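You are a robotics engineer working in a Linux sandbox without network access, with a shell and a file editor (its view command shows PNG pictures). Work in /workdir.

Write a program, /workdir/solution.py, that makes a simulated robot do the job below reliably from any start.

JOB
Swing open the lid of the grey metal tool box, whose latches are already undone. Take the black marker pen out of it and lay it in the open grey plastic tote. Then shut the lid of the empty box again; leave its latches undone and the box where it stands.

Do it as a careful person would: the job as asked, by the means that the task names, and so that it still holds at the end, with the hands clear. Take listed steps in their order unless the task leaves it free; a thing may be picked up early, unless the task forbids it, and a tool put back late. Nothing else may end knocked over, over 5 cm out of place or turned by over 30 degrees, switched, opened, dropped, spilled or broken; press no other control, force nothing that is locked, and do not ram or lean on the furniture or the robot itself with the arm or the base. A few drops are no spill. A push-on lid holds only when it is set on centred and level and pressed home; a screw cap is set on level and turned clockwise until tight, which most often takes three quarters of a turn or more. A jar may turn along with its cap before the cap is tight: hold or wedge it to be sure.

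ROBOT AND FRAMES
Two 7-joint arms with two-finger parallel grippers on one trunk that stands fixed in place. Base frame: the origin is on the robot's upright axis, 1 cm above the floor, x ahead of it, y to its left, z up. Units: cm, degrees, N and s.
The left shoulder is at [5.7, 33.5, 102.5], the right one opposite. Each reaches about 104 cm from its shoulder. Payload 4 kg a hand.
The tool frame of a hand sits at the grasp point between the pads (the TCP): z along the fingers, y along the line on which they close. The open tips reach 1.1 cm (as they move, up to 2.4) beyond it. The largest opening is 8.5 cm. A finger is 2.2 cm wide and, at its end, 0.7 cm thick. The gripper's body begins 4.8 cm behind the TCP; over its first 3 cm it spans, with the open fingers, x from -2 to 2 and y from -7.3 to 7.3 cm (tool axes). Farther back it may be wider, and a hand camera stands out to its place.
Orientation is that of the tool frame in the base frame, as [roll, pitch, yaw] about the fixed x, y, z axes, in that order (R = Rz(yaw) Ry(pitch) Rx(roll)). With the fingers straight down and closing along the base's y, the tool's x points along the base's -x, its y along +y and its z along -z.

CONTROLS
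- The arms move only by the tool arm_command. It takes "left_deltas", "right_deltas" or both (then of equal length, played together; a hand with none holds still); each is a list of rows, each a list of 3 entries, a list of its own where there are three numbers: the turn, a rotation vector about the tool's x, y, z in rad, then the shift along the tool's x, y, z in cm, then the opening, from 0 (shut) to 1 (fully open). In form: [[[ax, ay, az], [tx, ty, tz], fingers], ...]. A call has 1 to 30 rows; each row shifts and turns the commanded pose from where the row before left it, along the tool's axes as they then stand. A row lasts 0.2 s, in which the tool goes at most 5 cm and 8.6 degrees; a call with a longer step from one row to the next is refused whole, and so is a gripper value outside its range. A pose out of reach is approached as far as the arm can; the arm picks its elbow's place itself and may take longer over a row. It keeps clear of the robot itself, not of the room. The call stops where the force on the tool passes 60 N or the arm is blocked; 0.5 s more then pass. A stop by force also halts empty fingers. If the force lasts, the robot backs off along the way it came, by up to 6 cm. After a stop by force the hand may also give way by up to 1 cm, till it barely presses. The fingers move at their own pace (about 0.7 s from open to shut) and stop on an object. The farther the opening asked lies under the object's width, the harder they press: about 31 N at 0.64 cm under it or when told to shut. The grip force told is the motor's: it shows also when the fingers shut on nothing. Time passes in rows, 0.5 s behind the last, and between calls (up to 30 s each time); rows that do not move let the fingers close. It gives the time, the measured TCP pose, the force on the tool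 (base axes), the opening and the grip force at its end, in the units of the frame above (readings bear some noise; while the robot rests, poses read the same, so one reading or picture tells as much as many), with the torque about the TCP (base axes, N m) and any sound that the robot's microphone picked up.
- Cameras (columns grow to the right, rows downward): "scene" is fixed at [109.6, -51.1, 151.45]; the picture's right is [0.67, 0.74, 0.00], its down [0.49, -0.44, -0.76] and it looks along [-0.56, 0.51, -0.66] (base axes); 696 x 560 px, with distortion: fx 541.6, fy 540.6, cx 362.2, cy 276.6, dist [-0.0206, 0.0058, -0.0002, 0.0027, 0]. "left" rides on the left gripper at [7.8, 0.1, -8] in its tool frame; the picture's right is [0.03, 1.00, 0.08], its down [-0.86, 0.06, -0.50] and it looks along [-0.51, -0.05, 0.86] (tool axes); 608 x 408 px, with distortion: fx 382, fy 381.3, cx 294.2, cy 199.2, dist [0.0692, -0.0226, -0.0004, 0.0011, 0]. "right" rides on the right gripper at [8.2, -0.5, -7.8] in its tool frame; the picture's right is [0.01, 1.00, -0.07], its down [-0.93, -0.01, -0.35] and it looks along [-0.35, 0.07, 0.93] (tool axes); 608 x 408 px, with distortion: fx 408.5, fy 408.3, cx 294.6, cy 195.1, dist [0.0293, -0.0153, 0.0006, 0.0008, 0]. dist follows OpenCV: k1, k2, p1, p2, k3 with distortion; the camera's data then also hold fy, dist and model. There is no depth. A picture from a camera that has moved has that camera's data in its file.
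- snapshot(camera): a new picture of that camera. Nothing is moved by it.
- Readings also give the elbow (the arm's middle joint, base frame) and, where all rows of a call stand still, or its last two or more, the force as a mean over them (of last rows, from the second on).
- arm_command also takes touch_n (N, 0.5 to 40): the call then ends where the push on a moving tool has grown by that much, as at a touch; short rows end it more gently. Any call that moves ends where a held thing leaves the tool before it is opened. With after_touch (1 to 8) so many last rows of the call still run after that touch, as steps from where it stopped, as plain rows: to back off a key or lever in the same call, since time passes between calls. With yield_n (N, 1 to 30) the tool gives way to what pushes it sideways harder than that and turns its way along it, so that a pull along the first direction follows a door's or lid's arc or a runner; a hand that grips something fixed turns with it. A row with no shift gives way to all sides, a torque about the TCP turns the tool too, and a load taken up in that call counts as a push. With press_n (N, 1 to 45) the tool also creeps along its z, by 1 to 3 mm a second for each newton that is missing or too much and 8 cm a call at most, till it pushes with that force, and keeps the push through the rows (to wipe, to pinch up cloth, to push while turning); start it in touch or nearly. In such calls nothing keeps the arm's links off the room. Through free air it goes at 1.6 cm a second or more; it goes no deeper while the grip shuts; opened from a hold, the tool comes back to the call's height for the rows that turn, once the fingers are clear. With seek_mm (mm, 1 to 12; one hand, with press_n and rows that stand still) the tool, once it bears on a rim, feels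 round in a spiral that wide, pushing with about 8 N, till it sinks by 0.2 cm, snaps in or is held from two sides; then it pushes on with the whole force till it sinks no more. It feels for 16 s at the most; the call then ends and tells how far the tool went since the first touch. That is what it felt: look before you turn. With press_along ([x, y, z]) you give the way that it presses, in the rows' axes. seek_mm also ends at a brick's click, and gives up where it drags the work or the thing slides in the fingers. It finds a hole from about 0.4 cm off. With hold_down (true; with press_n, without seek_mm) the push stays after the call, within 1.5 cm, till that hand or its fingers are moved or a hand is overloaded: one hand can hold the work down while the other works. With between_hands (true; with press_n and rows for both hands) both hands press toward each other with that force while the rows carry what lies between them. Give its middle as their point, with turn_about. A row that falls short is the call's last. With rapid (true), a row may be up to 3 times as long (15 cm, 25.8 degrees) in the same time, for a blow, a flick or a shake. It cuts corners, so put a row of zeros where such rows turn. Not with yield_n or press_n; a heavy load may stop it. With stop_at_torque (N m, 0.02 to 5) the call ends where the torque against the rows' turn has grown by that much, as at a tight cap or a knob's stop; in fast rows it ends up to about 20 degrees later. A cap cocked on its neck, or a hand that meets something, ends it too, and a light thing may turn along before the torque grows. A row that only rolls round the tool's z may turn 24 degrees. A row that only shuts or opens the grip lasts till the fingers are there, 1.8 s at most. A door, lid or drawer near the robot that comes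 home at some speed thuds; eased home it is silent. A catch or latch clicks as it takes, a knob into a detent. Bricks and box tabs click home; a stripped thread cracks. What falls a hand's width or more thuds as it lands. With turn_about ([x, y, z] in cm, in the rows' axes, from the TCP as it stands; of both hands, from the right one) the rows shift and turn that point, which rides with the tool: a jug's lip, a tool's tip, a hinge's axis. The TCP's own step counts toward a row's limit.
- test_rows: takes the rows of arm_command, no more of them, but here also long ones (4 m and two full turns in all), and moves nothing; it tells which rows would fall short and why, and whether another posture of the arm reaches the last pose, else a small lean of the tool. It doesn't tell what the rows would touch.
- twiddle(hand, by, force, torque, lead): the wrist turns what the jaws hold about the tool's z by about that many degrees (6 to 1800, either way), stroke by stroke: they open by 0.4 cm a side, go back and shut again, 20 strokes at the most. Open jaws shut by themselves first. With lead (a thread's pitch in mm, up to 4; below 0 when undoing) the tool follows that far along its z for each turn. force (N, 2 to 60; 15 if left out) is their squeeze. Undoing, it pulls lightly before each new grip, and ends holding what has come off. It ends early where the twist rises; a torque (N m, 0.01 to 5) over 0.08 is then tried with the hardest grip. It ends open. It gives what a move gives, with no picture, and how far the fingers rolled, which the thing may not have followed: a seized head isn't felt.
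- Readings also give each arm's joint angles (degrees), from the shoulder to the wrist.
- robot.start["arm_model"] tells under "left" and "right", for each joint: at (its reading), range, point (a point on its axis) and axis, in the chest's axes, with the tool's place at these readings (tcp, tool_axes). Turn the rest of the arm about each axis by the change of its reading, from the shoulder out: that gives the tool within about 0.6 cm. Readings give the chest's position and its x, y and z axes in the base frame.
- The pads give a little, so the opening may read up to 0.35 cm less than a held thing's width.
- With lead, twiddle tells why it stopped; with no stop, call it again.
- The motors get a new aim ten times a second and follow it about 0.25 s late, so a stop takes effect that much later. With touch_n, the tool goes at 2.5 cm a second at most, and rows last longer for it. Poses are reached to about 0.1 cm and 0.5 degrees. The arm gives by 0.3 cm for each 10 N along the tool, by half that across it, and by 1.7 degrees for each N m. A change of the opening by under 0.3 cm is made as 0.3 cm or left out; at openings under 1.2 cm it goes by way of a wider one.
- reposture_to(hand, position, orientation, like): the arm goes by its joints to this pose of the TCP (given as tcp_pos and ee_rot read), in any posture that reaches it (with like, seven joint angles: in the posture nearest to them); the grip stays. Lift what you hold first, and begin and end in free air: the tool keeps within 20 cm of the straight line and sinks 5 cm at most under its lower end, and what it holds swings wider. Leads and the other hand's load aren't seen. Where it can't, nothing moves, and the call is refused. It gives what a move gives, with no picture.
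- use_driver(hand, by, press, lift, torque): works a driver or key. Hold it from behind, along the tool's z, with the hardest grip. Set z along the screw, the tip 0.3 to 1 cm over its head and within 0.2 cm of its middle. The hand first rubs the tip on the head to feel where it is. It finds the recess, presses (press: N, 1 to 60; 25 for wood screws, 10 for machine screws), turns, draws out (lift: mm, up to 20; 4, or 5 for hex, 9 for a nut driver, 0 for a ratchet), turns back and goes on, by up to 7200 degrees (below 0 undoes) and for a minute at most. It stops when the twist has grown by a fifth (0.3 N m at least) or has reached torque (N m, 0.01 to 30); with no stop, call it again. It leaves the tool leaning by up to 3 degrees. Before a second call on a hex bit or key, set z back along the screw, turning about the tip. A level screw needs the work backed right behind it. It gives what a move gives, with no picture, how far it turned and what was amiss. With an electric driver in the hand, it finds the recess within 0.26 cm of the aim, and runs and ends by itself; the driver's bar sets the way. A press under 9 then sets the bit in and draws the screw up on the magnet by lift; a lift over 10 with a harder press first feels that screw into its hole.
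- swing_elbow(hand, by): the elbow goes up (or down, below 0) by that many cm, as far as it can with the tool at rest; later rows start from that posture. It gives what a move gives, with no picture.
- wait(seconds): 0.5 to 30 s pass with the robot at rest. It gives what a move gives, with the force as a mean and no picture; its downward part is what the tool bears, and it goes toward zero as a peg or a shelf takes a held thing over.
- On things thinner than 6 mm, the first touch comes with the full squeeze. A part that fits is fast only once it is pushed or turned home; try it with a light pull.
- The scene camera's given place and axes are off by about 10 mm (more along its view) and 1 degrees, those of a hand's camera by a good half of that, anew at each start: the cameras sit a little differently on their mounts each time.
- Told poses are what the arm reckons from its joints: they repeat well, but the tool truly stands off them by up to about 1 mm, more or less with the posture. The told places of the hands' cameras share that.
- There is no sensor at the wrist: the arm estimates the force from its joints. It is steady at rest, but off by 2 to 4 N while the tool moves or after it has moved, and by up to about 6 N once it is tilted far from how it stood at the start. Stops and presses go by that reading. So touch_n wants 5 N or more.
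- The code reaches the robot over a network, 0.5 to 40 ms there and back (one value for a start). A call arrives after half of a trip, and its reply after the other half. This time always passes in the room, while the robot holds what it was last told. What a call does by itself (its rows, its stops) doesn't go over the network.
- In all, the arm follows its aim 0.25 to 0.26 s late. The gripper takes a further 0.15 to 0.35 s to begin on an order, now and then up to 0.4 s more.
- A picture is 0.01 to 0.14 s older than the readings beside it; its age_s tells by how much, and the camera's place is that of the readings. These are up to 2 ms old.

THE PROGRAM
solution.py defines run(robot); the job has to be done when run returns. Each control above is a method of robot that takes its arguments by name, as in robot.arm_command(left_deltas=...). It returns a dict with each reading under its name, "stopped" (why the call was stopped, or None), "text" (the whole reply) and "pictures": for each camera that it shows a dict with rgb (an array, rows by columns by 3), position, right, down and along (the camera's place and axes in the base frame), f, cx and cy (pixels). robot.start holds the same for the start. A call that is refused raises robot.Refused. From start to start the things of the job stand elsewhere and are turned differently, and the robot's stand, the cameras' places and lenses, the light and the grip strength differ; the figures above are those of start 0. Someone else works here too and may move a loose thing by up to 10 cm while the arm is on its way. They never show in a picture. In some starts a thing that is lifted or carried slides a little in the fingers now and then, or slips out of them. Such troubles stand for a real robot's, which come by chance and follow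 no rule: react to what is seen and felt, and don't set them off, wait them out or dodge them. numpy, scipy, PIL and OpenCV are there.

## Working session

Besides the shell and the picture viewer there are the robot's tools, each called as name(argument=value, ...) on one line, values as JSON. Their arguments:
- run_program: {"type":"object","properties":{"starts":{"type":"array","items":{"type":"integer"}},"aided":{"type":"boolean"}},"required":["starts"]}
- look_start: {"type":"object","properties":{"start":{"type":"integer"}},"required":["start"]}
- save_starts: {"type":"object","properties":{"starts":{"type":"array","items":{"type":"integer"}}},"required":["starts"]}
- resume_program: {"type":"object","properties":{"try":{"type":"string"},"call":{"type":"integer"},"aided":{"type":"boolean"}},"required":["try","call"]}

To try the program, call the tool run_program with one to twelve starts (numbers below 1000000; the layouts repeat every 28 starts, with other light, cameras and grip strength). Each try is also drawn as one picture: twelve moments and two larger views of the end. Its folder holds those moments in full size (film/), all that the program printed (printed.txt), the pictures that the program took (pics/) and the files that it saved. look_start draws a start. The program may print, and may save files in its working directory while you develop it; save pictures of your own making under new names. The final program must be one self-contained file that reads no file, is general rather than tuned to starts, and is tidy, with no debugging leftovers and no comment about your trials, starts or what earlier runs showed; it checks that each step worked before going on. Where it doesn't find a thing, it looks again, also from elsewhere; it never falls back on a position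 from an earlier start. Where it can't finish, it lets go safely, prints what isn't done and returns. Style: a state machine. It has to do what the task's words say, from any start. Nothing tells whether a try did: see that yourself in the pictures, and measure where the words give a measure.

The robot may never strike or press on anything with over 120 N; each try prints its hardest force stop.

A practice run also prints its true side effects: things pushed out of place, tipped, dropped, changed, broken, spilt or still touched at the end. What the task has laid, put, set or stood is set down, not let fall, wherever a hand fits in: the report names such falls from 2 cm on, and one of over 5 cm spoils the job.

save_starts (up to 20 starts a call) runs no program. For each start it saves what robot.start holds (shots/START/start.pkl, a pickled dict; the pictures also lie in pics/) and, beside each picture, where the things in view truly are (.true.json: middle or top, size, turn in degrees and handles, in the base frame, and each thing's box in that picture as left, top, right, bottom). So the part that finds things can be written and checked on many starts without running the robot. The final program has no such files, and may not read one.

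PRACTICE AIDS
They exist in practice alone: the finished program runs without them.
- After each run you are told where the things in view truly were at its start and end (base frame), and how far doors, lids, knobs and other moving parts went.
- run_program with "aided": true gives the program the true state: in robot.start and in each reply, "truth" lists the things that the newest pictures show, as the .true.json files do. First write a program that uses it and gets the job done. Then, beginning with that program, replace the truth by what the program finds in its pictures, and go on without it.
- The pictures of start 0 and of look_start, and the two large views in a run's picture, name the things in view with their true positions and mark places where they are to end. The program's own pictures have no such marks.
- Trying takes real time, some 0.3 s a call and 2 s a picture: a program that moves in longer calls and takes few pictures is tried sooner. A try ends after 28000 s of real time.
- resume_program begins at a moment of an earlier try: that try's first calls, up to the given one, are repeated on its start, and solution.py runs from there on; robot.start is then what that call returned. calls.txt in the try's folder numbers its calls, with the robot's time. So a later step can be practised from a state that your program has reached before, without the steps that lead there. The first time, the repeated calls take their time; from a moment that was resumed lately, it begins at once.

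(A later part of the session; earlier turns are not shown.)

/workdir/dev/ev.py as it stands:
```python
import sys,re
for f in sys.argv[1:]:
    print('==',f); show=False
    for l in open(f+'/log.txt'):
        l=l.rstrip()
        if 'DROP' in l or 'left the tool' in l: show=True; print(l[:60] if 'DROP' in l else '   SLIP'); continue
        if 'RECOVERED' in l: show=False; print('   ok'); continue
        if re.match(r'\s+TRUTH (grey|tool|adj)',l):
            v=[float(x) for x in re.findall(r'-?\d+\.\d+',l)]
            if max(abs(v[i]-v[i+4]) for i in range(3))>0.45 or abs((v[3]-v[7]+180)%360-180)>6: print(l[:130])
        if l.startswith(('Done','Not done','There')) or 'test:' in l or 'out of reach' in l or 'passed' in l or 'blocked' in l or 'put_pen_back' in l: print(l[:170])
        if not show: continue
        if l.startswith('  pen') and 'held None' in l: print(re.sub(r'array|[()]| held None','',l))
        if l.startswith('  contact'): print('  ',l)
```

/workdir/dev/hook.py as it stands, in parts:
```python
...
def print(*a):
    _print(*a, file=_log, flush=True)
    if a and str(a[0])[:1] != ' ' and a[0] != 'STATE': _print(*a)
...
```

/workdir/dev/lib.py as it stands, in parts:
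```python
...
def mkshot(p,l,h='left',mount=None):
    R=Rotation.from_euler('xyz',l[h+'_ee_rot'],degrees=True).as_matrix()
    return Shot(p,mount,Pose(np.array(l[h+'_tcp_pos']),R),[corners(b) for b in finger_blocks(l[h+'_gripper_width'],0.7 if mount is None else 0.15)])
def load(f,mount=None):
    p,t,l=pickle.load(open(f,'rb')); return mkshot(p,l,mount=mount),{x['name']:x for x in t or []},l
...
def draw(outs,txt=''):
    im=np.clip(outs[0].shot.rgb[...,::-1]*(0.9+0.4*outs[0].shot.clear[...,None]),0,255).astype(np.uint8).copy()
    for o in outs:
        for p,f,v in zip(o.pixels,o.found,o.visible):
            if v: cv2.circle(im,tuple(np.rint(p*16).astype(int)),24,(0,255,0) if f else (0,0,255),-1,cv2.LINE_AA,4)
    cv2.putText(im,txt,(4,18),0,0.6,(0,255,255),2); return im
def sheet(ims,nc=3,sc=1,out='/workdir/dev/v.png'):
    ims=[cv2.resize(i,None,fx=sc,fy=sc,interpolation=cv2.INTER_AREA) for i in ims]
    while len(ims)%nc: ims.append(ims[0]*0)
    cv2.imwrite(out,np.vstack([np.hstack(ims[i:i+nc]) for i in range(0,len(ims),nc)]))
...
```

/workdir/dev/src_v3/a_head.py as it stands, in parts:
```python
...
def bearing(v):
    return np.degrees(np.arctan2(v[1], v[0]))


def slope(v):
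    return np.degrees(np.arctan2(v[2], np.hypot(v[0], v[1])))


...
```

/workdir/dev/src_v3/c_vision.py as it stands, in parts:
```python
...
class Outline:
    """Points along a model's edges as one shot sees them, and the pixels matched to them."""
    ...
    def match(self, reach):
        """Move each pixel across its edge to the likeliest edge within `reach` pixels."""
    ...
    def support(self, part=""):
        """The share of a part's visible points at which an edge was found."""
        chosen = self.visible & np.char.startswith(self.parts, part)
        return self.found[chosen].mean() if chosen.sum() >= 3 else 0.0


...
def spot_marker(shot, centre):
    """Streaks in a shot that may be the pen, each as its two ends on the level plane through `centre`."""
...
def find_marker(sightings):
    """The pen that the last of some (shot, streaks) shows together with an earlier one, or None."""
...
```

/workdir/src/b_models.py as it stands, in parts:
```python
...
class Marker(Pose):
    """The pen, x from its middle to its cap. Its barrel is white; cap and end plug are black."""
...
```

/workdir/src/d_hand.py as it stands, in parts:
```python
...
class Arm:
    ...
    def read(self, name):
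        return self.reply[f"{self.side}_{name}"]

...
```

run_program(starts=[40,41,44,47,48,49], aided=true)

```text
start 40: the program ran to its end; ended at 1711 s after 878 calls; force stops 0; side effects: marker was dropped, not set down; marker pen was let fall 13 cm into its place; picture: runs/018_start40/film.png
truly, at the start (base frame, cm): tool box lid middle [63.0, 23.3, 90.0], turned to -0.0 degrees (shut 0.0, open 105.0); grey tote middle [58.6, -27.3, 81.1], turned 86.0 degrees; adjustable spanner middle [49.4, -21.4, 85.6], turned 36.0 degrees; right tool box latch middle [52.6, 11.2, 84.3], turned to 80.0 degrees (shut 0.0, open 80.0); black rubber string middle [74.4, -10.4, 75.5]
truly, at the end (base frame, cm): tool box lid middle [62.9, 23.3, 90.0], turned to -0.0 degrees (shut 0.0, open 105.0); marker pen middle [61.3, -22.1, 76.6], turned 131.0 degrees; grey tote middle [58.6, -27.3, 81.1], turned 86.0 degrees; left tool box latch middle [54.1, 32.4, 84.3], turned to 80.0 degrees (shut 0.0, open 80.0); right tool box latch middle [52.3, 11.5, 84.3], turned to 80.0 degrees (shut 0.0, open 80.0); tool box middle [63.2, 23.3, 81.2], turned 175.0 degrees; adjustable spanner middle [49.4, -21.4, 85.6], turned 36.0 degrees
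truly, parts that move: tool box lid turns from 0 (shut) to 105 (open) degrees: -0 at the start, -0 to 105 on the way, -0 at the end; right tool box latch turns from 0 (shut) to 80 (open) degrees: 80 at the start, 80 to 80 on the way, 80 at the end; left tool box latch turns from 0 (shut) to 80 (open) degrees: 80 at the start, 80 to 80 on the way, 80 at the end; bench scale tare button slides from 0 (shut) to 2 (open) mm: -0 at the start, -0 to -0 on the way, -0 at the end; motor switch turns from 8 (shut) to -8 (open) degrees: 8 at the start, 8 to 8 on the way, 8 at the end; lamp switch turns from 8 (shut) to -8 (open) degrees: -8 at the start, -8 to -8 on the way, -8 at the end; reset key slides from 0 (shut) to 3 (open) mm: -0 at the start, -0 to -0 on the way, -0 at the end
The pen has slipped out of the fingers.
The pen has slipped out of the fingers.
The pen has slipped out of the fingers.
The pen has slipped out of the fingers.
The pen has slipped out of the fingers.
The pen has slipped out of the fingers.
The pen has slipped out of the fingers.
Done: the pen is in the tote, the lid is shut.

start 41: the program ran to its end; ended at 615 s after 394 calls; force stops 0; side effects: none; picture: runs/018_start41/film.png
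truly, at the start (base frame, cm): tool box lid middle [59.7, 21.7, 90.4], turned to -0.0 degrees (shut 0.0, open 105.0); grey tote middle [62.6, -23.9, 81.1], turned -85.0 degrees; right tool box latch middle [49.8, 8.2, 84.5], turned to 80.0 degrees (shut 0.0, open 80.0); left tool box latch middle [49.5, 30.3, 84.5], turned to 80.0 degrees (shut 0.0, open 80.0); adjustable spanner middle [72.6, -28.2, 85.2], turned -135.0 degrees
truly, at the end (base frame, cm): tool box lid middle [59.9, 21.7, 90.4], turned to -0.0 degrees (shut 0.0, open 105.0); marker pen middle [58.9, -18.1, 76.4], turned 124.0 degrees; grey tote middle [62.6, -23.9, 81.1], turned -85.0 degrees; left tool box latch middle [49.8, 30.3, 84.5], turned to 80.0 degrees (shut 0.0, open 80.0); right tool box latch middle [50.1, 8.2, 84.5], turned to 80.0 degrees (shut 0.0, open 80.0); tool box middle [60.2, 21.7, 81.2], turned -179.0 degrees
truly, parts that move: tool box lid turns from 0 (shut) to 105 (open) degrees: -0 at the start, -0 to 105 on the way, -0 at the end; right tool box latch turns from 0 (shut) to 80 (open) degrees: 80 at the start, 80 to 80 on the way, 80 at the end; left tool box latch turns from 0 (shut) to 80 (open) degrees: 80 at the start, 80 to 80 on the way, 80 at the end; motor switch turns from 8 (shut) to -8 (open) degrees: 8 at the start, 8 to 8 on the way, 8 at the end; lamp switch turns from 8 (shut) to -8 (open) degrees: -8 at the start, -8 to -8 on the way, -8 at the end; reset key slides from 0 (shut) to 3 (open) mm: -0 at the start, -0 to -0 on the way, -0 at the end; bench scale tare button slides from 0 (shut) to 2 (open) mm: -0 at the start, -0 to -0 on the way, -0 at the end
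The pen has slipped out of the fingers.
The pen has slipped out of the fingers.
The pen has slipped out of the fingers.
The pen has slipped out of the fingers.
Done: the pen is in the tote, the lid is shut.

start 44: the program ran to its end; ended at 825 s after 502 calls; force stops 0; side effects: marker was dropped, not set down; marker pen was let fall 6 cm into its place; picture: runs/018_start44/film.png
truly, at the start (base frame, cm): tool box lid middle [58.2, 22.3, 89.6], turned to -0.0 degrees (shut 0.0, open 105.0); grey tote middle [61.5, -22.5, 81.4], turned -87.0 degrees; left tool box latch middle [48.8, 30.6, 84.0], turned to 80.0 degrees (shut 0.0, open 80.0); right tool box latch middle [48.6, 9.8, 84.0], turned to 80.0 degrees (shut 0.0, open 80.0); tool box middle [58.4, 22.3, 81.0], turned 180.0 degrees
truly, at the end (base frame, cm): tool box lid middle [58.6, 22.4, 89.6], turned to -0.0 degrees (shut 0.0, open 105.0); marker pen middle [59.9, -20.7, 76.4], turned 93.0 degrees; grey tote middle [61.5, -22.8, 81.4], turned -87.0 degrees; left tool box latch middle [49.2, 30.7, 84.0], turned to 80.0 degrees (shut 0.0, open 80.0); right tool box latch middle [49.1, 9.9, 84.0], turned to 80.0 degrees (shut 0.0, open 80.0); tool box middle [58.8, 22.4, 81.0], turned 180.0 degrees; bench scale tare button middle [76.4, 21.4, 77.0], slid to -0.0 (shut 0.0, open 0.2)
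truly, parts that move: tool box lid turns from 0 (shut) to 105 (open) degrees: -0 at the start, -0 to 105 on the way, -0 at the end; left tool box latch turns from 0 (shut) to 80 (open) degrees: 80 at the start, 80 to 80 on the way, 80 at the end; right tool box latch turns from 0 (shut) to 80 (open) degrees: 80 at the start, 80 to 80 on the way, 80 at the end; bench scale tare button slides from 0 (shut) to 2 (open) mm: -0 at the start, -0 to -0 on the way, -0 at the end; motor switch turns from 8 (shut) to -8 (open) degrees: 8 at the start, 8 to 8 on the way, 8 at the end; lamp switch turns from 8 (shut) to -8 (open) degrees: -8 at the start, -8 to -8 on the way, -8 at the end; reset key slides from 0 (shut) to 3 (open) mm: -0 at the start, -0 to -0 on the way, -0 at the end
The pen has slipped out of the fingers.
The pen has slipped out of the fingers.
The pen has slipped out of the fingers.
The pen has slipped out of the fingers.
Done: the pen is in the tote, the lid is shut.

start 47: the program ran to its end; ended at 605 s after 379 calls; force stops 0; side effects: none; picture: runs/018_start47/film.png
truly, at the start (base frame, cm): tool box lid middle [63.5, 23.3, 91.4], turned to -0.0 degrees (shut 0.0, open 105.0); grey tote middle [65.1, -18.5, 82.3], turned -89.0 degrees; right tool box latch middle [53.6, 10.2, 85.6], turned to 80.0 degrees (shut 0.0, open 80.0); left tool box latch middle [53.6, 31.8, 85.6], turned to 80.0 degrees (shut 0.0, open 80.0); adjustable spanner middle [74.4, -23.5, 86.6], turned -137.0 degrees
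truly, at the end (base frame, cm): tool box lid middle [63.6, 23.2, 91.4], turned to -0.0 degrees (shut 0.0, open 105.0); marker pen middle [65.5, -16.5, 77.6], turned -75.0 degrees; grey tote middle [65.1, -18.5, 82.3], turned -89.0 degrees; left tool box latch middle [53.6, 31.7, 85.6], turned to 80.0 degrees (shut 0.0, open 80.0); right tool box latch middle [53.8, 10.0, 85.6], turned to 80.0 degrees (shut 0.0, open 80.0); tool box middle [63.8, 23.2, 82.4], turned -179.0 degrees
truly, parts that move: tool box lid turns from 0 (shut) to 105 (open) degrees: -0 at the start, -0 to 105 on the way, -0 at the end; right tool box latch turns from 0 (shut) to 80 (open) degrees: 80 at the start, 80 to 80 on the way, 80 at the end; left tool box latch turns from 0 (shut) to 80 (open) degrees: 80 at the start, 80 to 80 on the way, 80 at the end; bench scale tare button slides from 0 (shut) to 2 (open) mm: -0 at the start, -0 to -0 on the way, -0 at the end; motor switch turns from 8 (shut) to -8 (open) degrees: 8 at the start, 8 to 8 on the way, 8 at the end; lamp switch turns from 8 (shut) to -8 (open) degrees: -8 at the start, -8 to -8 on the way, -8 at the end; reset key slides from 0 (shut) to 3 (open) mm: -0 at the start, -0 to -0 on the way, -0 at the end
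The pen has slipped out of the fingers.
The pen has slipped out of the fingers.
The pen has slipped out of the fingers.
The pen has slipped out of the fingers.
Done: the pen is in the tote, the lid is shut.

start 48: the program ran to its end; ended at 746 s after 467 calls; force stops 0; side effects: none; picture: runs/018_start48/film.png
truly, at the start (base frame, cm): tool box lid middle [60.0, 24.1, 91.3], turned to -0.0 degrees (shut 0.0, open 105.0); grey tote middle [66.3, -17.7, 81.7], turned -85.0 degrees; left tool box latch middle [49.1, 31.6, 85.4], turned to 80.0 degrees (shut 0.0, open 80.0); right tool box latch middle [51.6, 9.7, 85.4], turned to 80.0 degrees (shut 0.0, open 80.0); tool box middle [60.3, 24.2, 82.1], turned -173.0 degrees
truly, at the end (base frame, cm): tool box lid middle [60.1, 24.1, 91.3], turned to -0.0 degrees (shut 0.0, open 105.0); marker pen middle [67.3, -17.6, 77.3], turned -40.0 degrees; grey tote middle [66.3, -17.7, 81.7], turned -85.0 degrees; left tool box latch middle [49.1, 31.7, 85.4], turned to 80.0 degrees (shut 0.0, open 80.0); right tool box latch middle [51.6, 9.7, 85.4], turned to 80.0 degrees (shut 0.0, open 80.0); tool box middle [60.3, 24.2, 82.1], turned -174.0 degrees
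truly, parts that move: tool box lid turns from 0 (shut) to 105 (open) degrees: -0 at the start, -0 to 105 on the way, -0 at the end; left tool box latch turns from 0 (shut) to 80 (open) degrees: 80 at the start, 80 to 80 on the way, 80 at the end; right tool box latch turns from 0 (shut) to 80 (open) degrees: 80 at the start, 80 to 80 on the way, 80 at the end; bench scale tare button slides from 0 (shut) to 2 (open) mm: -0 at the start, -0 to -0 on the way, -0 at the end; motor switch turns from 8 (shut) to -8 (open) degrees: 8 at the start, 8 to 8 on the way, 8 at the end; lamp switch turns from 8 (shut) to -8 (open) degrees: -8 at the start, -8 to -8 on the way, -8 at the end; reset key slides from 0 (shut) to 3 (open) mm: -0 at the start, -0 to -0 on the way, -0 at the end
The pen has slipped out of the fingers.
The pen has slipped out of the fingers.
The pen has slipped out of the fingers.
The pen has slipped out of the fingers.
The pen has slipped out of the fingers.
The pen has slipped out of the fingers.
The pen has slipped out of the fingers.
Done: the pen is in the tote, the lid is shut.

start 49: the program ran to its end; ended at 635 s after 395 calls; force stops 0; side effects: marker was dropped, not set down; marker pen was let fall 11 cm into its place; picture: runs/018_start49/film.png
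truly, at the start (base frame, cm): tool box lid middle [58.4, 19.4, 90.5], turned to -0.0 degrees (shut 0.0, open 105.0); grey tote middle [58.1, -22.1, 81.1], turned -93.0 degrees; right tool box latch middle [48.5, 5.8, 84.5], turned to 80.0 degrees (shut 0.0, open 80.0); left tool box latch middle [48.1, 27.9, 84.5], turned to 80.0 degrees (shut 0.0, open 80.0); adjustable spanner middle [68.9, -27.6, 85.2], turned -173.0 degrees; tool box middle [58.6, 19.4, 81.3], turned -179.0 degrees
truly, at the end (base frame, cm): tool box lid middle [58.8, 19.5, 90.5], turned to -0.0 degrees (shut 0.0, open 105.0); marker pen middle [57.7, -20.1, 76.3], turned -78.0 degrees; grey tote middle [58.1, -22.1, 81.1], turned -93.0 degrees; left tool box latch middle [48.5, 28.1, 84.5], turned to 80.0 degrees (shut 0.0, open 80.0); right tool box latch middle [48.8, 5.9, 84.5], turned to 80.0 degrees (shut 0.0, open 80.0); tool box middle [59.0, 19.5, 81.3], turned -179.0 degrees
truly, parts that move: tool box lid turns from 0 (shut) to 105 (open) degrees: -0 at the start, -0 to 105 on the way, -0 at the end; right tool box latch turns from 0 (shut) to 80 (open) degrees: 80 at the start, 80 to 80 on the way, 80 at the end; left tool box latch turns from 0 (shut) to 80 (open) degrees: 80 at the start, 80 to 80 on the way, 80 at the end; motor switch turns from 8 (shut) to -8 (open) degrees: 8 at the start, 8 to 8 on the way, 8 at the end; lamp switch turns from 8 (shut) to -8 (open) degrees: -8 at the start, -8 to -8 on the way, -8 at the end; reset key slides from 0 (shut) to 3 (open) mm: -0 at the start, -0 to -0 on the way, -0 at the end; bench scale tare button slides from 0 (shut) to 2 (open) mm: -0 at the start, -0 to -0 on the way, -0 at the end
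The pen has slipped out of the fingers.
The pen has slipped out of the fingers.
The pen has slipped out of the fingers.
The pen has slipped out of the fingers.
The pen has slipped out of the fingers.
The pen has slipped out of the fingers.
Done: the pen is in the tote, the lid is shut.
```

```bash
cd /workdir && python3 dev/ev.py runs/018_start* | cut -c1-160
```

```text
== runs/018_start40
   DROP at -4.6 gap 15.4
  pen [62.74, 11.84, 76.52], -95, 0 true [62.6, 11.9, 76.6] -95.0
     contact left 6.0 [-95, 22, 0] 4.4 along -1.5 (0, 0, 0) [0. 0. 5.] again False
  pen [ 61.75, -25.53,  76.47], -80, 0 true [61.6, -25.6, 76.6] -79.0
   ok
   DROP at 19.4 gap 15.4
  pen [ 59.77, -23.97,  76.48], 84, 0 true [59.7, -23.9, 76.7] 84.0
     contact right 6.3 [-96, 0, 0] 4.4 along -0.0 (0, 0, 0) [0. 0. 5.] again False
    test: right hand would fall short: row 7, 8 (row 7: joint 6, 7 at its end (1 is at the shoulder); short by 2.6 cm and 19.0 degrees; another posture of the a
  pen [ 58.25, -27.18,  76.48], 101, 0 true [58.2, -27.2, 76.7] 100.0
   ok
   DROP at 7.1 gap 15.3
  pen [62.24,  1.31, 81.9 ], 76, 65 true [62.2, 1.2, 81.8] 74.0
     contact left 3.9 [-105, 0, -1] 4.4 along -0.5 (0, 0, 0) [0. 0. 5.] again False
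    test: left hand would fall short: row 4, 5, 6 (row 4: joint 4 at its end (1 is at the shoulder); short by 1.0 cm and 0.0 degrees; another posture of the arm
  pen [ 61.38, -31.62,  76.48], 100, 0 true [61.4, -31.6, 76.7] 100.0
   ok
   SLIP
  pen [ 61.17, -29.03,  76.48], 100, 0 true [61.1, -29.1, 76.7] 100.0
     contact right 6.4 [-80, 0, 0] 4.4 along -0.0 (0, 0, 0) [0. 0. 5.] again False
    test: right hand would fall short: row 7, 8 (row 7: joint 6, 7 at its end (1 is at the shoulder); short by 2.6 cm and 19.0 degrees; another posture of the a
  pen [ 58.54, -27.35,  76.48], 101, 0 true [58.5, -27.3, 76.7] 100.0
   ok
   DROP at -0.2 gap 15.3
  pen [67.52, 17.76, 76.53], -92, 0 true [67.6, 17.8, 76.6] -93.0
     contact left 1.4 [-93, 0, -22] 2.6 along -1.5 (0, 0, 0) [0. 0. 5.] again False
   SLIP
  pen [69.84, 11.19, 76.52], -90, 0 true [69.7, 11.2, 76.7] -91.0
     contact left -2.2 [-46, 29, -10] 0.0 along -5.3 [-2.33  0.91  0.  ] [0. 0. 5.] again False
  pen [69.38, 11.21, 76.53], -91, 0 true [69.2, 11.3, 76.6] -92.0
     contact left -2.0 [55, 13, 24] 0.0 along -2.5 [-2.31  0.95  0.  ] [0. 0. 5.] again True
  pen [69.18, 11.24, 76.53], -92, 0 true [69.0, 11.3, 76.6] -92.0
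     contact left -2.0 [106, -7, 26] 0.0 along -2.5 [-2.3   0.98  0.  ] [0. 0. 5.] again True
  pen [68.73, 11.44, 76.53], -92, 0 true [68.6, 11.4, 76.5] -92.0
     contact left -2.0 [71, 7, 26] 0.0 along 0.0 [-2.31  0.96  0.  ] [0. 0. 5.] again True
  pen [68.76, 11.41, 76.53], -92, 0 true [68.6, 11.4, 76.5] -92.0
     contact left -2.0 [88, 0, 28] 0.0 along 0.0 [-2.3   0.98  0.  ] [0. 0. 5.] again True
  pen [70.22, 11.4 , 76.52], -91, 0 true [70.0, 11.4, 76.7] -92.0
     contact left -2.3 [107, -8, 32] 0.0 along -2.5 [-2.37  0.81  0.  ] [0. 0. 5.] again False
  pen [70.19, 11.39, 76.52], -91, 0 true [70.0, 11.4, 76.7] -92.0
     contact left -2.3 [107, -8, 32] 0.0 along -2.5 [-2.36  0.82  0.  ] [0. 0. 5.] again True
  pen [69.59, 11.55, 76.52], -91, 0 true [69.4, 11.6, 76.6] -92.0
     contact left -2.1 [-47, 29, -10] 0.0 along -0.3 [-2.36  0.83  0.  ] [0. 0. 5.] again True
  pen [69.33, 11.58, 76.53], -92, 0 true [69.2, 11.6, 76.6] -92.0
     contact left -2.0 [54, 13, 24] 0.0 along 0.0 [-2.35  0.85  0.  ] [0. 0. 5.] again True
  pen [69.71, 11.61, 76.53], -92, 0 true [69.5, 11.6, 76.6] -92.0
     contact left -2.2 [-58, 13, -24] 0.0 along -5.0 [-2.36  0.81  0.  ] [0. 0. 5.] again True
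  pen [69.14, 11.65, 76.53], -92, 0 true [69.0, 11.7, 76.5] -92.0
     contact left -2.1 [71, 7, 26] 0.0 along -2.5 [-2.35  0.85  0.  ] [0. 0. 5.] again True
  pen [69.18, 11.64, 76.53], -92, 0 true [69.1, 11.7, 76.5] -92.0
     contact left -2.1 [-62, 25, -17] 0.0 along -0.3 [-2.36  0.84  0.  ] [0. 0. 5.] again True
  pen [69.25, 11.64, 76.53], -92, 0 true [69.1, 11.7, 76.5] -92.0
     contact left -2.1 [117, -25, 17] 0.0 along -0.3 [-2.35  0.84  0.  ] [0. 0. 5.] again True
  pen [68.7 , 11.7 , 76.53], -93, 0 true [68.6, 11.7, 76.5] -92.0
     contact left -2.3 [70, -5, 30] 0.0 along -2.8 [-2.35  0.86  0.  ] [0. 0. 5.] again True
  pen [67.72, 12.11, 76.53], -94, 0 true [67.8, 12.1, 76.5] -94.0
     contact right -0.0 [86, 0, 22] 2.6 along 0.0 (0, 0, 0) [0. 0. 5.] again False
   SLIP
  pen [54.88, 17.87, 76.53], 86, 0 true [54.6, 13.7, 76.7] -96.0
     contact left -3.4 [-170, 21, 6] 0.0 along -0.0 [ 4.98 -0.43  0.  ] [0. 0. 5.] again False
  pen [54.85, 17.88, 76.53], 86, 0 true [54.6, 13.7, 76.7] -96.0
     contact left -3.6 [-152, 19, 11] 0.0 along 0.0 [ 4.98 -0.42  0.  ] [0. 0. 5.] again True
  pen [55.97, 13.69, 76.52], -95, 0 true [56.1, 13.6, 76.5] -94.0
     contact left -1.6 [-151, 21, -3] 0.0 along -0.3 [4.99 0.26 0.  ] [0. 0. 5.] again False
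  pen [55.99, 13.66, 76.52], -95, 0 true [56.1, 13.6, 76.5] -94.0
     contact left -1.6 [-151, 21, -3] 0.0 along -0.3 [4.99 0.31 0.  ] [0. 0. 5.] again True
  pen [57.2 , 13.79, 76.53], -94, 0 true [57.2, 13.8, 76.5] -93.0
     contact left 0.5 [87, 0, -22] 2.6 along 0.0 (0, 0, 0) [0. 0. 5.] again False
    test: left hand would fall short: row 3, 4, 5, 6, 7, 8, 9, 10 (row 3: joint 6 at its end (1 is at the shoulder); short by 2.0 cm and 0.0 degrees; another po
  pen [ 61.17, -22.24,  76.48], 131, 0 true [61.3, -22.1, 76.6] 131.0
Done: the pen is in the tote, the lid is shut.
== runs/018_start41
   DROP at 11.0 gap 8.1
  pen [ 64.91, -13.28,  76.29], -27, 0 true [64.9, -13.4, 76.2] -27.0
     contact left 4.9 [-27, 20, 0] 4.4 along 3.3 (0, 0, 0) [0. 0. 5.] again False
  pen [ 59.04, -20.04,  76.29], -41, 0 true [59.0, -20.1, 76.2] -40.0
   ok
   DROP at -0.6 gap 8.0
  pen [63.76,  7.97, 76.38], -44, 0 true [63.8, 8.0, 76.4] -45.0
     contact left 5.6 [-45, 20, 0] 4.4 along -3.0 (0, 0, 0) [0. 0. 5.] again False
  pen [ 62.36, -23.91,  76.31], -70, 0 true [62.5, -23.9, 76.4] -70.0
   ok
   DROP at -0.7 gap 8.1
  pen [60.89,  5.94, 82.01], -88, 65 true [61.0, 6.0, 81.9] -90.0
     contact left 4.8 [91, -50, -1] 4.4 along -0.1 (0, 0, 0) [0. 0. 5.] again False
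  pen [60.89,  5.93, 82.12], -89, 65 true [61.0, 6.0, 81.9] -90.0
     contact left 4.8 [91, -50, 0] 4.4 along -0.1 (0, 0, 0) [0. 0. 5.] again True
  pen [ 60.59, -17.63,  76.31], 155, 0 true [60.6, -17.8, 76.4] 154.0
   ok
   DROP at -1.7 gap 8.0
  pen [61.65,  2.25, 88.07], 91, 0 true [61.6, 2.2, 88.0] 90.0
     contact left 5.7 [-89, 16, 0] 4.4 along -3.1 (0, 0, 0) [0. 0. 5.] again False
  pen [61.67,  2.25, 88.05], 90, 0 true [61.6, 2.2, 88.0] 90.0
     contact left 5.7 [-90, 16, 0] 4.4 along -3.1 (0, 0, 0) [0. 0. 5.] again True
  pen [ 58.99, -17.9 ,  76.31], 125, 0 true [58.9, -18.1, 76.4] 124.0
Done: the pen is in the tote, the lid is shut.
== runs/018_start44
   DROP at 10.6 gap 9.5
  pen [55.46,  1.24, 75.94], 169, 0 true [55.5, 1.1, 76.0] 168.0
     contact left -3.0 [104, 7, 20] 0.0 along 4.8 [-2.15 -1.27  0.  ] [0. 0. 5.] again False
  pen [55.44,  1.18, 75.94], 168, 0 true [55.5, 1.1, 76.0] 168.0
     contact left -2.8 [104, 7, 20] 0.0 along 4.8 [-2.17 -1.25  0.  ] [0. 0. 5.] again True
  pen [54.32,  0.31, 75.94], 163, 0 true [54.4, 0.2, 75.9] 164.0
     contact left -0.2 [-17, 30, -7] 2.6 along 5.9 (0, 0, 0) [0. 0. 5.] again False
  pen [54.38,  0.3 , 75.94], 164, 0 true [54.4, 0.2, 75.9] 164.0
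     contact left -2.0 [100, 7, 20] 0.0 along 4.8 [-1.37 -0.61  0.  ] [0. 0. 5.] again True
  pen [54.34,  0.35, 75.94], 163, 0 true [54.3, 0.2, 75.9] 163.0
     contact left -2.5 [-17, 39, -14] 2.6 along 5.5 (0, 0, 0) [0. 0. 5.] again True
  pen [ 64.65, -28.55,  76.29], 124, 0 true [64.6, -28.6, 76.4] 124.0
   ok
   DROP at 13.8 gap 9.5
  pen [ 58.65, -20.07,  76.3 ], -104, 0 true [58.8, -20.1, 76.6] -104.0
     contact left 5.7 [-104, 22, 0] 4.4 along -0.0 (0, 0, 0) [ 1.27  5.09 12.98] again False
  pen [ 59.79, -20.75,  76.3 ], -88, 0 true [59.8, -20.7, 76.6] -88.0
   ok
    test: left hand would fall short: row 5, 6, 7, 8, 9 (row 5: joint 6 at its end (1 is at the shoulder); short by 3.5 cm and 0.0 degrees; another posture of t
    test: left hand would fall short: row 5, 6, 7, 8, 9 (row 5: joint 6 at its end (1 is at the shoulder); short by 1.2 cm and 0.0 degrees; another posture of t
   ok
   DROP at -3.6 gap 9.6
  pen [58.75, 11.34, 76.35], -92, 0 true [58.9, 11.3, 76.5] -93.0
     contact left 6.3 [-93, 22, 0] 4.4 along -0.0 (0, 0, 0) [0. 0. 5.] again False
  pen [ 61.54, -22.57,  76.3 ], -57, 0 true [61.6, -22.5, 76.5] -58.0
   ok
   DROP at 14.3 gap 9.6
  pen [ 60.16, -20.76,  76.31], 96, 0 true [60.3, -20.8, 76.4] 96.0
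     contact left 6.4 [-84, 22, 0] 4.4 along 0.0 (0, 0, 0) [0. 0. 5.] again False
  pen [ 59.8 , -20.66,  76.31], 92, 0 true [59.9, -20.7, 76.4] 93.0
Done: the pen is in the tote, the lid is shut.
== runs/018_start47
   DROP at 0.9 gap 5.7
  pen [63.92, 15.65, 77.49], 90, 0 true [63.8, 15.6, 77.5] 90.0
     contact left 6.3 [-89, 22, 0] 4.4 along 0.0 (0, 0, 0) [0. 0. 5.] again False
  pen [ 65.35, -18.62,  77.42], 106, 0 true [65.1, -18.6, 77.6] 105.0
   ok
   DROP at -6.3 gap 5.6
  pen [63.74, 11.48, 77.5 ], 91, 0 true [63.5, 11.5, 77.5] 91.0
     contact left 6.3 [-88, 22, 0] 4.4 along 0.0 (0, 0, 0) [0. 0. 5.] again False
  pen [ 65.53, -18.48,  77.44], 106, 0 true [65.3, -18.5, 77.6] 106.0
   ok
   DROP at -1.2 gap 5.8
  pen [63.65,  8.14, 83.06], 92, -62 true [63.5, 8.1, 83.0] 90.0
     contact left 5.2 [93, -40, 1] 4.4 along 0.2 (0, 0, 0) [0. 0. 5.] again False
  pen [63.66,  8.15, 82.9 ], 91, -62 true [63.5, 8.1, 83.0] 90.0
     contact left 5.1 [89, -40, -1] 4.4 along 0.2 (0, 0, 0) [0. 0. 5.] again True
  pen [ 65.1 , -14.44,  77.46], -74, 0 true [65.1, -14.4, 77.6] -75.0
   ok
   DROP at 4.5 gap 5.8
  pen [63.42, 11.25, 77.53], -87, 0 true [63.5, 11.3, 77.6] -87.0
     contact left 6.0 [-87, 22, 0] 4.4 along -1.5 (0, 0, 0) [0. 0. 5.] again False
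  pen [ 65.48, -16.54,  77.46], -75, 0 true [65.5, -16.5, 77.6] -75.0
Done: the pen is in the tote, the lid is shut.
== runs/018_start48
   DROP at 10.0 gap 6.5
  pen [ 68.94, -14.99,  77.21], 98, 0 true [69.0, -15.0, 77.1] 98.0
     contact right 6.4 [-82, 0, 0] 4.4 along 0.0 (0, 0, 0) [0. 0. 5.] again False
    test: right hand would fall short: row 7, 8 (row 7: joint 6, 7 at its end (1 is at the shoulder); short by 3.3 cm and 16.0 degrees; another posture of the a
  pen [ 66.3 , -17.71,  77.21], 110, 0 true [66.4, -17.7, 77.1] 111.0
   ok
   DROP at 3.9 gap 6.4
  pen [61.6 ,  3.19, 88.76], 95, 4 true [61.8, 3.2, 88.7] 96.0
     contact left 6.0 [-84, 20, 0] 4.4 along -1.7 (0, 0, 0) [0. 0. 5.] again False
  pen [ 66.37, -17.65,  77.22], 141, 0 true [66.5, -17.6, 77.1] 141.0
   ok
   DROP at 4.0 gap 6.5
  pen [61.79,  4.62, 88.85], 96, -4 true [61.9, 4.7, 88.7] 96.0
     contact left 5.5 [-84, 30, 1] 4.4 along -3.2 (0, 0, 0) [0. 0. 5.] again False
  pen [61.78,  4.64, 88.91], 96, -5 true [61.9, 4.7, 88.7] 96.0
     contact left 5.5 [-84, 30, 1] 4.4 along -3.2 (0, 0, 0) [0. 0. 5.] again True
  pen [ 65.85, -16.04,  77.25], 126, 0 true [66.0, -16.0, 77.1] 126.0
   ok
   SLIP
  pen [66.06, 19.69, 77.32], 94, 0 true [66.2, 19.7, 77.3] 94.0
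     contact left 1.0 [-85, 0, -22] 2.6 along -0.0 (0, 0, 0) [0. 0. 5.] again False
  pen [ 66.07, -15.92,  77.25], 126, 0 true [66.2, -15.9, 77.3] 126.0
   ok
   SLIP
   SLIP
  pen [60.11, 23.94, 77.34], 95, 0 true [60.2, 24.0, 77.3] 96.0
     contact left 6.4 [-84, 22, 0] 4.4 along 0.0 (0, 0, 0) [0. 0. 5.] again False
   SLIP
  pen [60.15, 23.96, 77.35], 95, 0 true [60.3, 24.0, 77.3] 96.0
     contact left 6.4 [-85, 22, 0] 4.4 along 0.0 (0, 0, 0) [0. 0. 5.] again False
   DROP at -0.8 gap 6.4
  pen [61.72,  8.37, 82.99], 93, -64 true [61.8, 8.5, 82.8] 94.0
     contact left 5.1 [90, -40, -1] 4.4 along 0.2 (0, 0, 0) [0. 0. 5.] again False
  pen [61.73,  8.37, 83.06], 92, -64 true [61.8, 8.5, 82.8] 94.0
     contact left 5.1 [91, -40, -1] 4.4 along 0.2 (0, 0, 0) [0. 0. 5.] again True
  pen [ 67.31, -17.62,  77.27], -40, 0 true [67.3, -17.6, 77.3] -40.0
Done: the pen is in the tote, the lid is shut.
== runs/018_start49
   DROP at 9.8 gap 4.8
  pen [ 56.84, -20.52,  76.26], 90, 0 true [56.6, -20.5, 76.3] 89.0
     contact left 6.1 [-91, 20, 0] 4.4 along 0.0 (0, 0, 0) [0. 0. 5.] again False
  pen [ 58.05, -22.07,  76.26], 102, 0 true [57.8, -22.2, 76.3] 102.0
   ok
   DROP at 9.8 gap 4.8
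   SLIP
  pen [58.28,  7.01, 76.35], 93, 0 true [58.1, 6.8, 76.3] 93.0
     contact left 5.7 [-87, 16, 0] 4.4 along 3.3 (0, 0, 0) [0. 0. 5.] again False
  pen [ 57.96, -22.08,  76.27], 101, 0 true [57.8, -22.1, 76.2] 101.0
   ok
   DROP at -4.1 gap 4.8
  pen [57.97,  6.98, 76.36], 93, 0 true [57.9, 6.9, 76.3] 93.0
     contact left 5.6 [-87, 16, 0] 4.4 along 3.3 (0, 0, 0) [0. 0. 5.] again False
  pen [ 57.82, -22.24,  76.28], 102, 0 true [57.6, -22.3, 76.2] 102.0
   ok
   SLIP
  pen [59.31, 18.58, 76.35], 91, 0 true [59.2, 18.5, 76.4] 91.0
     contact left 6.3 [-88, 16, 0] 4.4 along -0.0 (0, 0, 0) [0. 0. 5.] again False
   SLIP
  pen [59.17, 18.31, 76.35], 94, 0 true [59.0, 18.2, 76.3] 94.0
     contact left 6.4 [-85, 16, 0] 4.4 along -0.0 (0, 0, 0) [0. 0. 5.] again False
   DROP at 8.1 gap 3.5
  pen [ 61.31, -16.01,  76.27], -61, 0 true [61.1, -16.1, 76.3] -60.0
     contact left 6.4 [-60, 16, 0] 4.4 along 0.0 (0, 0, 0) [0. 0. 5.] again False
  pen [ 57.92, -20.07,  76.27], -79, 0 true [57.7, -20.1, 76.3] -78.0
Done: the pen is in the tote, the lid is shut.
```

```bash
cd /workdir && for s in 40 44 49; do echo == $s; n=$(grep -n 'STATE lay_pen' runs/018_start$s/log.txt | tail -1 | cut -d: -f1); sed -n "$((n-4)),$((n+13))p" runs/018_start$s/log.txt | grep -v ' off ' | cut -c1-150; done
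```

```text
== 40
      TRUTH marker pen [61.8, -21.4, 93.0] 131.0 -> [61.8, -21.4, 92.8] 131.0 [89.5, 96.2]
    shot 171 right
  spot [ 2.14  6.85 -6.64] [ 2.39  6.59 -8.67] -45
STATE lay_pen
    arm l 1652.5 [61.1, -20.83, 82.21] F [-2.1, 1.5, -0.3] w 1.68 q [42, 62, -3, 48, 0, 50, 6] 105.0 
      TRUTH marker pen [61.8, -21.4, 92.9] 131.0 -> [61.7, -21.4, 80.0] 131.0 [76.6, 83.3]
    arm l 1655.2 [61.14, -20.82, 80.98] F [-2.2, 2.2, 4.0] w 1.68 q [42, 63, -2, 48, 0, 49, 6] 105.0 
      TRUTH marker pen [61.7, -21.4, 80.0] 131.0 -> [61.8, -21.4, 78.7] 131.0 [75.4, 82.1]
    arm l 1656.9 [61.25, -21.11, 79.08] F [-3.2, 1.6, 3.9] w 1.68 q [43, 65, -2, 48, 0, 47, 6] 105.0 
      TRUTH marker pen [61.8, -21.4, 78.7] 131.0 -> [61.9, -21.7, 76.6] 131.0 [75.2, 78.0]
    arm l 1658.7 [61.23, -21.09, 79.07] F [-2.2, 1.2, -1.2] w 3.25 q [43, 65, -2, 48, 0, 47, 6] 105.0 
      TRUTH marker pen [61.9, -21.7, 76.6] 131.0 -> [61.3, -22.1, 76.6] 131.0 [75.4, 77.8]
    arm l 1660.6 [61.3, -21.06, 95.0] F [-2.4, 2.4, -1.3] w 3.25 q [43, 58, -3, 34, 0, 69, 5] 105.0 
== 44
      TRUTH marker pen [60.3, -20.7, 91.0] 96.0 -> [59.9, -20.5, 90.9] 93.0 [89.6, 92.3]
    shot 92 right
  spot [-1.54  2.8  -8.59] [-1.54  2.8  -8.59] -90
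STATE lay_pen
    arm l 778.8 [59.73, -19.82, 79.95] F [0.6, 0.2, 0.4] w 1.67 q [21, 76, -63, 45, 50, 62, 30] 105.0 
      TRUTH marker pen [59.9, -20.6, 90.9] 93.0 -> [59.9, -20.7, 78.0] 93.0 [76.7, 79.4]
    arm l 781.5 [59.72, -19.85, 78.36] F [0.2, -1.1, -0.4] w 1.67 q [21, 78, -62, 46, 50, 60, 30] 105.0 
      TRUTH marker pen [59.9, -20.7, 78.0] 93.0 -> [59.9, -20.7, 76.4] 93.0 [75.1, 77.8]
    arm l 782.8 [59.69, -19.84, 78.42] F [-0.6, -0.7, 0.3] w 3.15 q [21, 78, -62, 46, 50, 60, 30] 105.0 
    arm l 784.9 [59.73, -19.89, 95.01] F [-0.7, -1.0, -0.1] w 3.15 q [26, 67, -65, 31, 45, 79, 34] 105.0 
STATE find_pen
    arm l 789.2 [59.48, -13.79, 111.32] F [0.9, -0.9, 0.1] w 8.51 q [25, 47, -55, 42, 47, 79, -31] 105.0 
== 49
      TRUTH marker pen [61.0, -16.1, 91.2] -60.0 -> [57.8, -20.1, 91.2] -78.0 [89.7, 92.6]
    shot 70 right
  spot [-0.28  2.61 -8.93] [-0.28  2.61 -8.93] -75
STATE lay_pen
    arm l 590.1 [57.86, -19.4, 79.76] F [-0.5, -1.4, 0.9] w 1.64 q [26, 72, -50, 48, 44, 62, 18] 105.0 
      TRUTH marker pen [57.8, -20.1, 91.2] -78.0 -> [57.8, -20.1, 78.1] -78.0 [76.6, 79.7]
    arm l 592.8 [57.73, -19.38, 78.26] F [-1.5, -1.5, 0.4] w 1.64 q [26, 72, -50, 48, 44, 60, 17] 105.0 
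      TRUTH marker pen [57.8, -20.1, 78.1] -78.0 -> [57.7, -20.1, 76.6] -78.0 [75.1, 78.2]
    arm l 594.1 [57.73, -19.38, 78.26] F [-1.6, -1.5, 0.5] w 3.24 q [26, 72, -50, 48, 44, 60, 17] 105.0 
      TRUTH marker pen [57.7, -20.1, 76.6] -78.0 -> [57.7, -20.1, 76.3] -78.0 [74.9, 77.6]
    arm l 596.1 [57.75, -19.35, 95.1] F [-0.2, -1.6, 0.9] w 3.24 q [30, 63, -53, 33, 40, 80, 22] 105.0 
STATE find_pen
    arm l 599.0 [56.06, -13.2, 111.73] F [-1.7, -1.8, 1.7] w 8.52 q [20, 43, -52, 47, 31, 76, -21] 105.0 
```

```bash
cd /workdir && grep -n -B12 'pen (array(\[54.88' runs/018_start40/log.txt | cut -c1-150 | grep -v ' off '; grep -A9 'STATE draw_pen' runs/018_start40/log.txt | grep -v ' off ' | cut -c1-130 | sed -n 1,36p
```

```text
1001-    arm r 1384.4 [66.66, 12.34, 95.17] F [-0.9, -1.2, -1.7] w 3.19 q [46, 59, 10, 32, 7, 74, 43] 105.0 
1003-STATE find_pen
1004-    arm r 1389.8 [40.26, -41.48, 121.92] F [0.4, -0.5, -1.6] w 8.53 q [-43, 13, 10, 83, -49, 112, 163] 105.0 
1006-    arm l 1392.6 [60.34, 19.15, 112.13] F [-1.1, 2.0, 0.4] w 8.53 q [19, 23, 3, 66, 4, 76, -10] 105.0 
1008-    shot 143 left
1009-    arm l 1397.0 [53.42, 15.02, 111.13] F [-1.3, 0.9, 0.2] w 8.53 q [29, 10, 2, 90, 14, 58, -26] 105.0 
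1011-    shot 144 left
1012:  pen (array([54.88, 17.87, 76.53]), 86, 0) held None true [54.6, 13.7, 76.7] -96.0
STATE draw_pen
    arm l 706.5 [68.33, 17.02, 79.53] F [-1.1, 2.0, -0.8] w 0.0 q [1, 48, -14, 97, 3, 7, 37] 105.0 stopped in row 17 (left hand): 
    arm l 709.8 [66.43, 17.79, 78.4] F [3.1, -0.7, 7.1] w 0.0 q [0, 48, -15, 102, 4, 1, 38] 105.0 
      TRUTH marker pen [69.7, 11.2, 76.7] -91.0 -> [69.2, 11.3, 76.6] -92.0 [75.7, 77.5]
    arm l 710.9 [67.85, 17.07, 79.95] F [-0.5, 1.5, -0.4] w 0.0 q [0, 47, -15, 97, 3, 9, 37] 105.0 
    arm l 712.6 [68.17, 17.1, 94.47] F [-1.0, 0.9, -1.0] w 0.0 q [-2, 34, -18, 88, 2, 30, 36] 105.0 
STATE find_pen
--
STATE draw_pen
    arm l 753.6 [67.77, 13.53, 79.32] F [-0.7, 0.7, 0.7] w 0.0 q [29, 48, 12, 93, 4, 14, -85] 105.0 stopped in row 20 (left hand):
    arm l 756.9 [65.75, 14.42, 78.26] F [2.9, -0.8, 4.8] w 0.0 q [30, 47, 13, 99, 4, 9, -85] 105.0 
      TRUTH marker pen [69.3, 11.2, 76.6] -92.0 -> [69.0, 11.3, 76.6] -92.0 [75.4, 77.8]
    arm l 758.1 [67.46, 13.86, 80.15] F [-2.1, 1.9, -0.4] w 0.0 q [29, 47, 12, 93, 3, 16, -84] 105.0 
    arm l 759.8 [67.67, 13.82, 94.61] F [-1.3, 1.2, 0.1] w 0.0 q [29, 34, 12, 84, 3, 37, -81] 105.0 
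STATE find_pen
--
STATE draw_pen
    arm l 803.0 [67.93, 13.62, 79.55] F [-1.3, 1.8, 0.8] w 0.0 q [31, 48, 16, 93, -8, 14, -120] 105.0 stopped in row 19 (left hand
    arm l 806.4 [65.62, 14.58, 78.17] F [-0.9, 1.7, 1.2] w 0.0 q [31, 47, 16, 99, -8, 9, -119] 105.0 
      TRUTH marker pen [69.0, 11.3, 76.6] -92.0 -> [68.6, 11.4, 76.5] -92.0 [75.1, 77.9]
    arm l 807.5 [67.64, 13.81, 80.58] F [-1.0, 0.9, -0.6] w 0.0 q [32, 47, 17, 93, -9, 15, -119] 105.0 
    arm l 809.2 [67.7, 13.81, 95.03] F [-0.8, 2.1, -0.5] w 0.0 q [35, 35, 22, 85, -7, 36, -119] 105.0 
STATE find_pen
--
STATE draw_pen
    arm l 852.7 [67.14, 11.48, 79.41] F [-1.5, 1.3, -0.5] w 0.0 q [33, 48, 15, 93, -3, 14, -96] 105.0 stopped in row 20 (left hand
    arm l 856.0 [65.14, 12.27, 78.15] F [2.3, -0.2, 6.2] w 0.0 q [34, 48, 15, 98, -3, 9, -96] 105.0 
    arm l 857.1 [66.75, 11.62, 80.12] F [-1.5, 0.5, -1.0] w 0.0 q [33, 47, 16, 93, -3, 16, -95] 105.0 
    arm l 858.9 [66.92, 11.56, 94.55] F [-1.4, 0.8, -2.1] w 0.0 q [35, 35, 18, 84, -2, 37, -94] 105.0 
STATE find_pen
    arm l 863.0 [60.89, 19.01, 112.04] F [0.1, 1.3, -0.2] w 8.53 q [19, 24, 3, 64, 4, 77, -11] 105.0 
--
STATE draw_pen
    arm l 902.3 [67.23, 11.32, 79.44] F [0.3, 1.1, 0.8] w 0.0 q [34, 48, 17, 93, -8, 15, -106] 105.0 stopped in row 20 (left hand)
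    arm l 905.6 [65.2, 12.17, 78.05] F [2.6, -0.1, 5.7] w 0.0 q [35, 48, 17, 98, -9, 9, -105] 105.0 
      TRUTH marker pen [68.7, 11.4, 76.5] -92.0 -> [70.1, 11.4, 76.7] -92.0 [75.4, 78.0]
```

```bash
cd /workdir && cat > dev/t8.py <<'EOF'
exec(open('/workdir/dev/lib.py').read())
def ld(f):
    p,t,l=pickle.load(open(f,'rb')); return mkshot(p,l,l['side'],l['mount']),{x['name']:x for x in t}
if __name__=='__main__':
    fs=[glob.glob(f'/workdir/runs/018_start40/**/p{n}_*.pkl',recursive=True)[0] for n in (143,144)]
    S=[]
    for f in fs:
        s,T=ld(f); S.append((s,spot_marker(s,np.array([60,15,76.5]))))
    pen=find_marker(S); print(pen and (pen.origin,bearing(pen.axis),slope(pen.axis)),T['marker pen']['centre'])
    ims=[]
    for s,_ in S:
        o=Outline(s,Marker.edges,pen).match(2); print([round(o.support(p),2) for p in('barrel','cap','band')]); ims.append(draw([o]))
    sheet(ims,2,1.2)
EOF
python3 dev/t8.py
```

```text
(array([54.86, 17.8 , 76.47]), np.float64(86.84453387884831), np.float64(-5.808476151965342)) [54.6, 13.7, 76.7]
[np.float64(1.0), np.float64(1.0), np.float64(1.0)]
[np.float64(1.0), np.float64(1.0), np.float64(1.0)]
```

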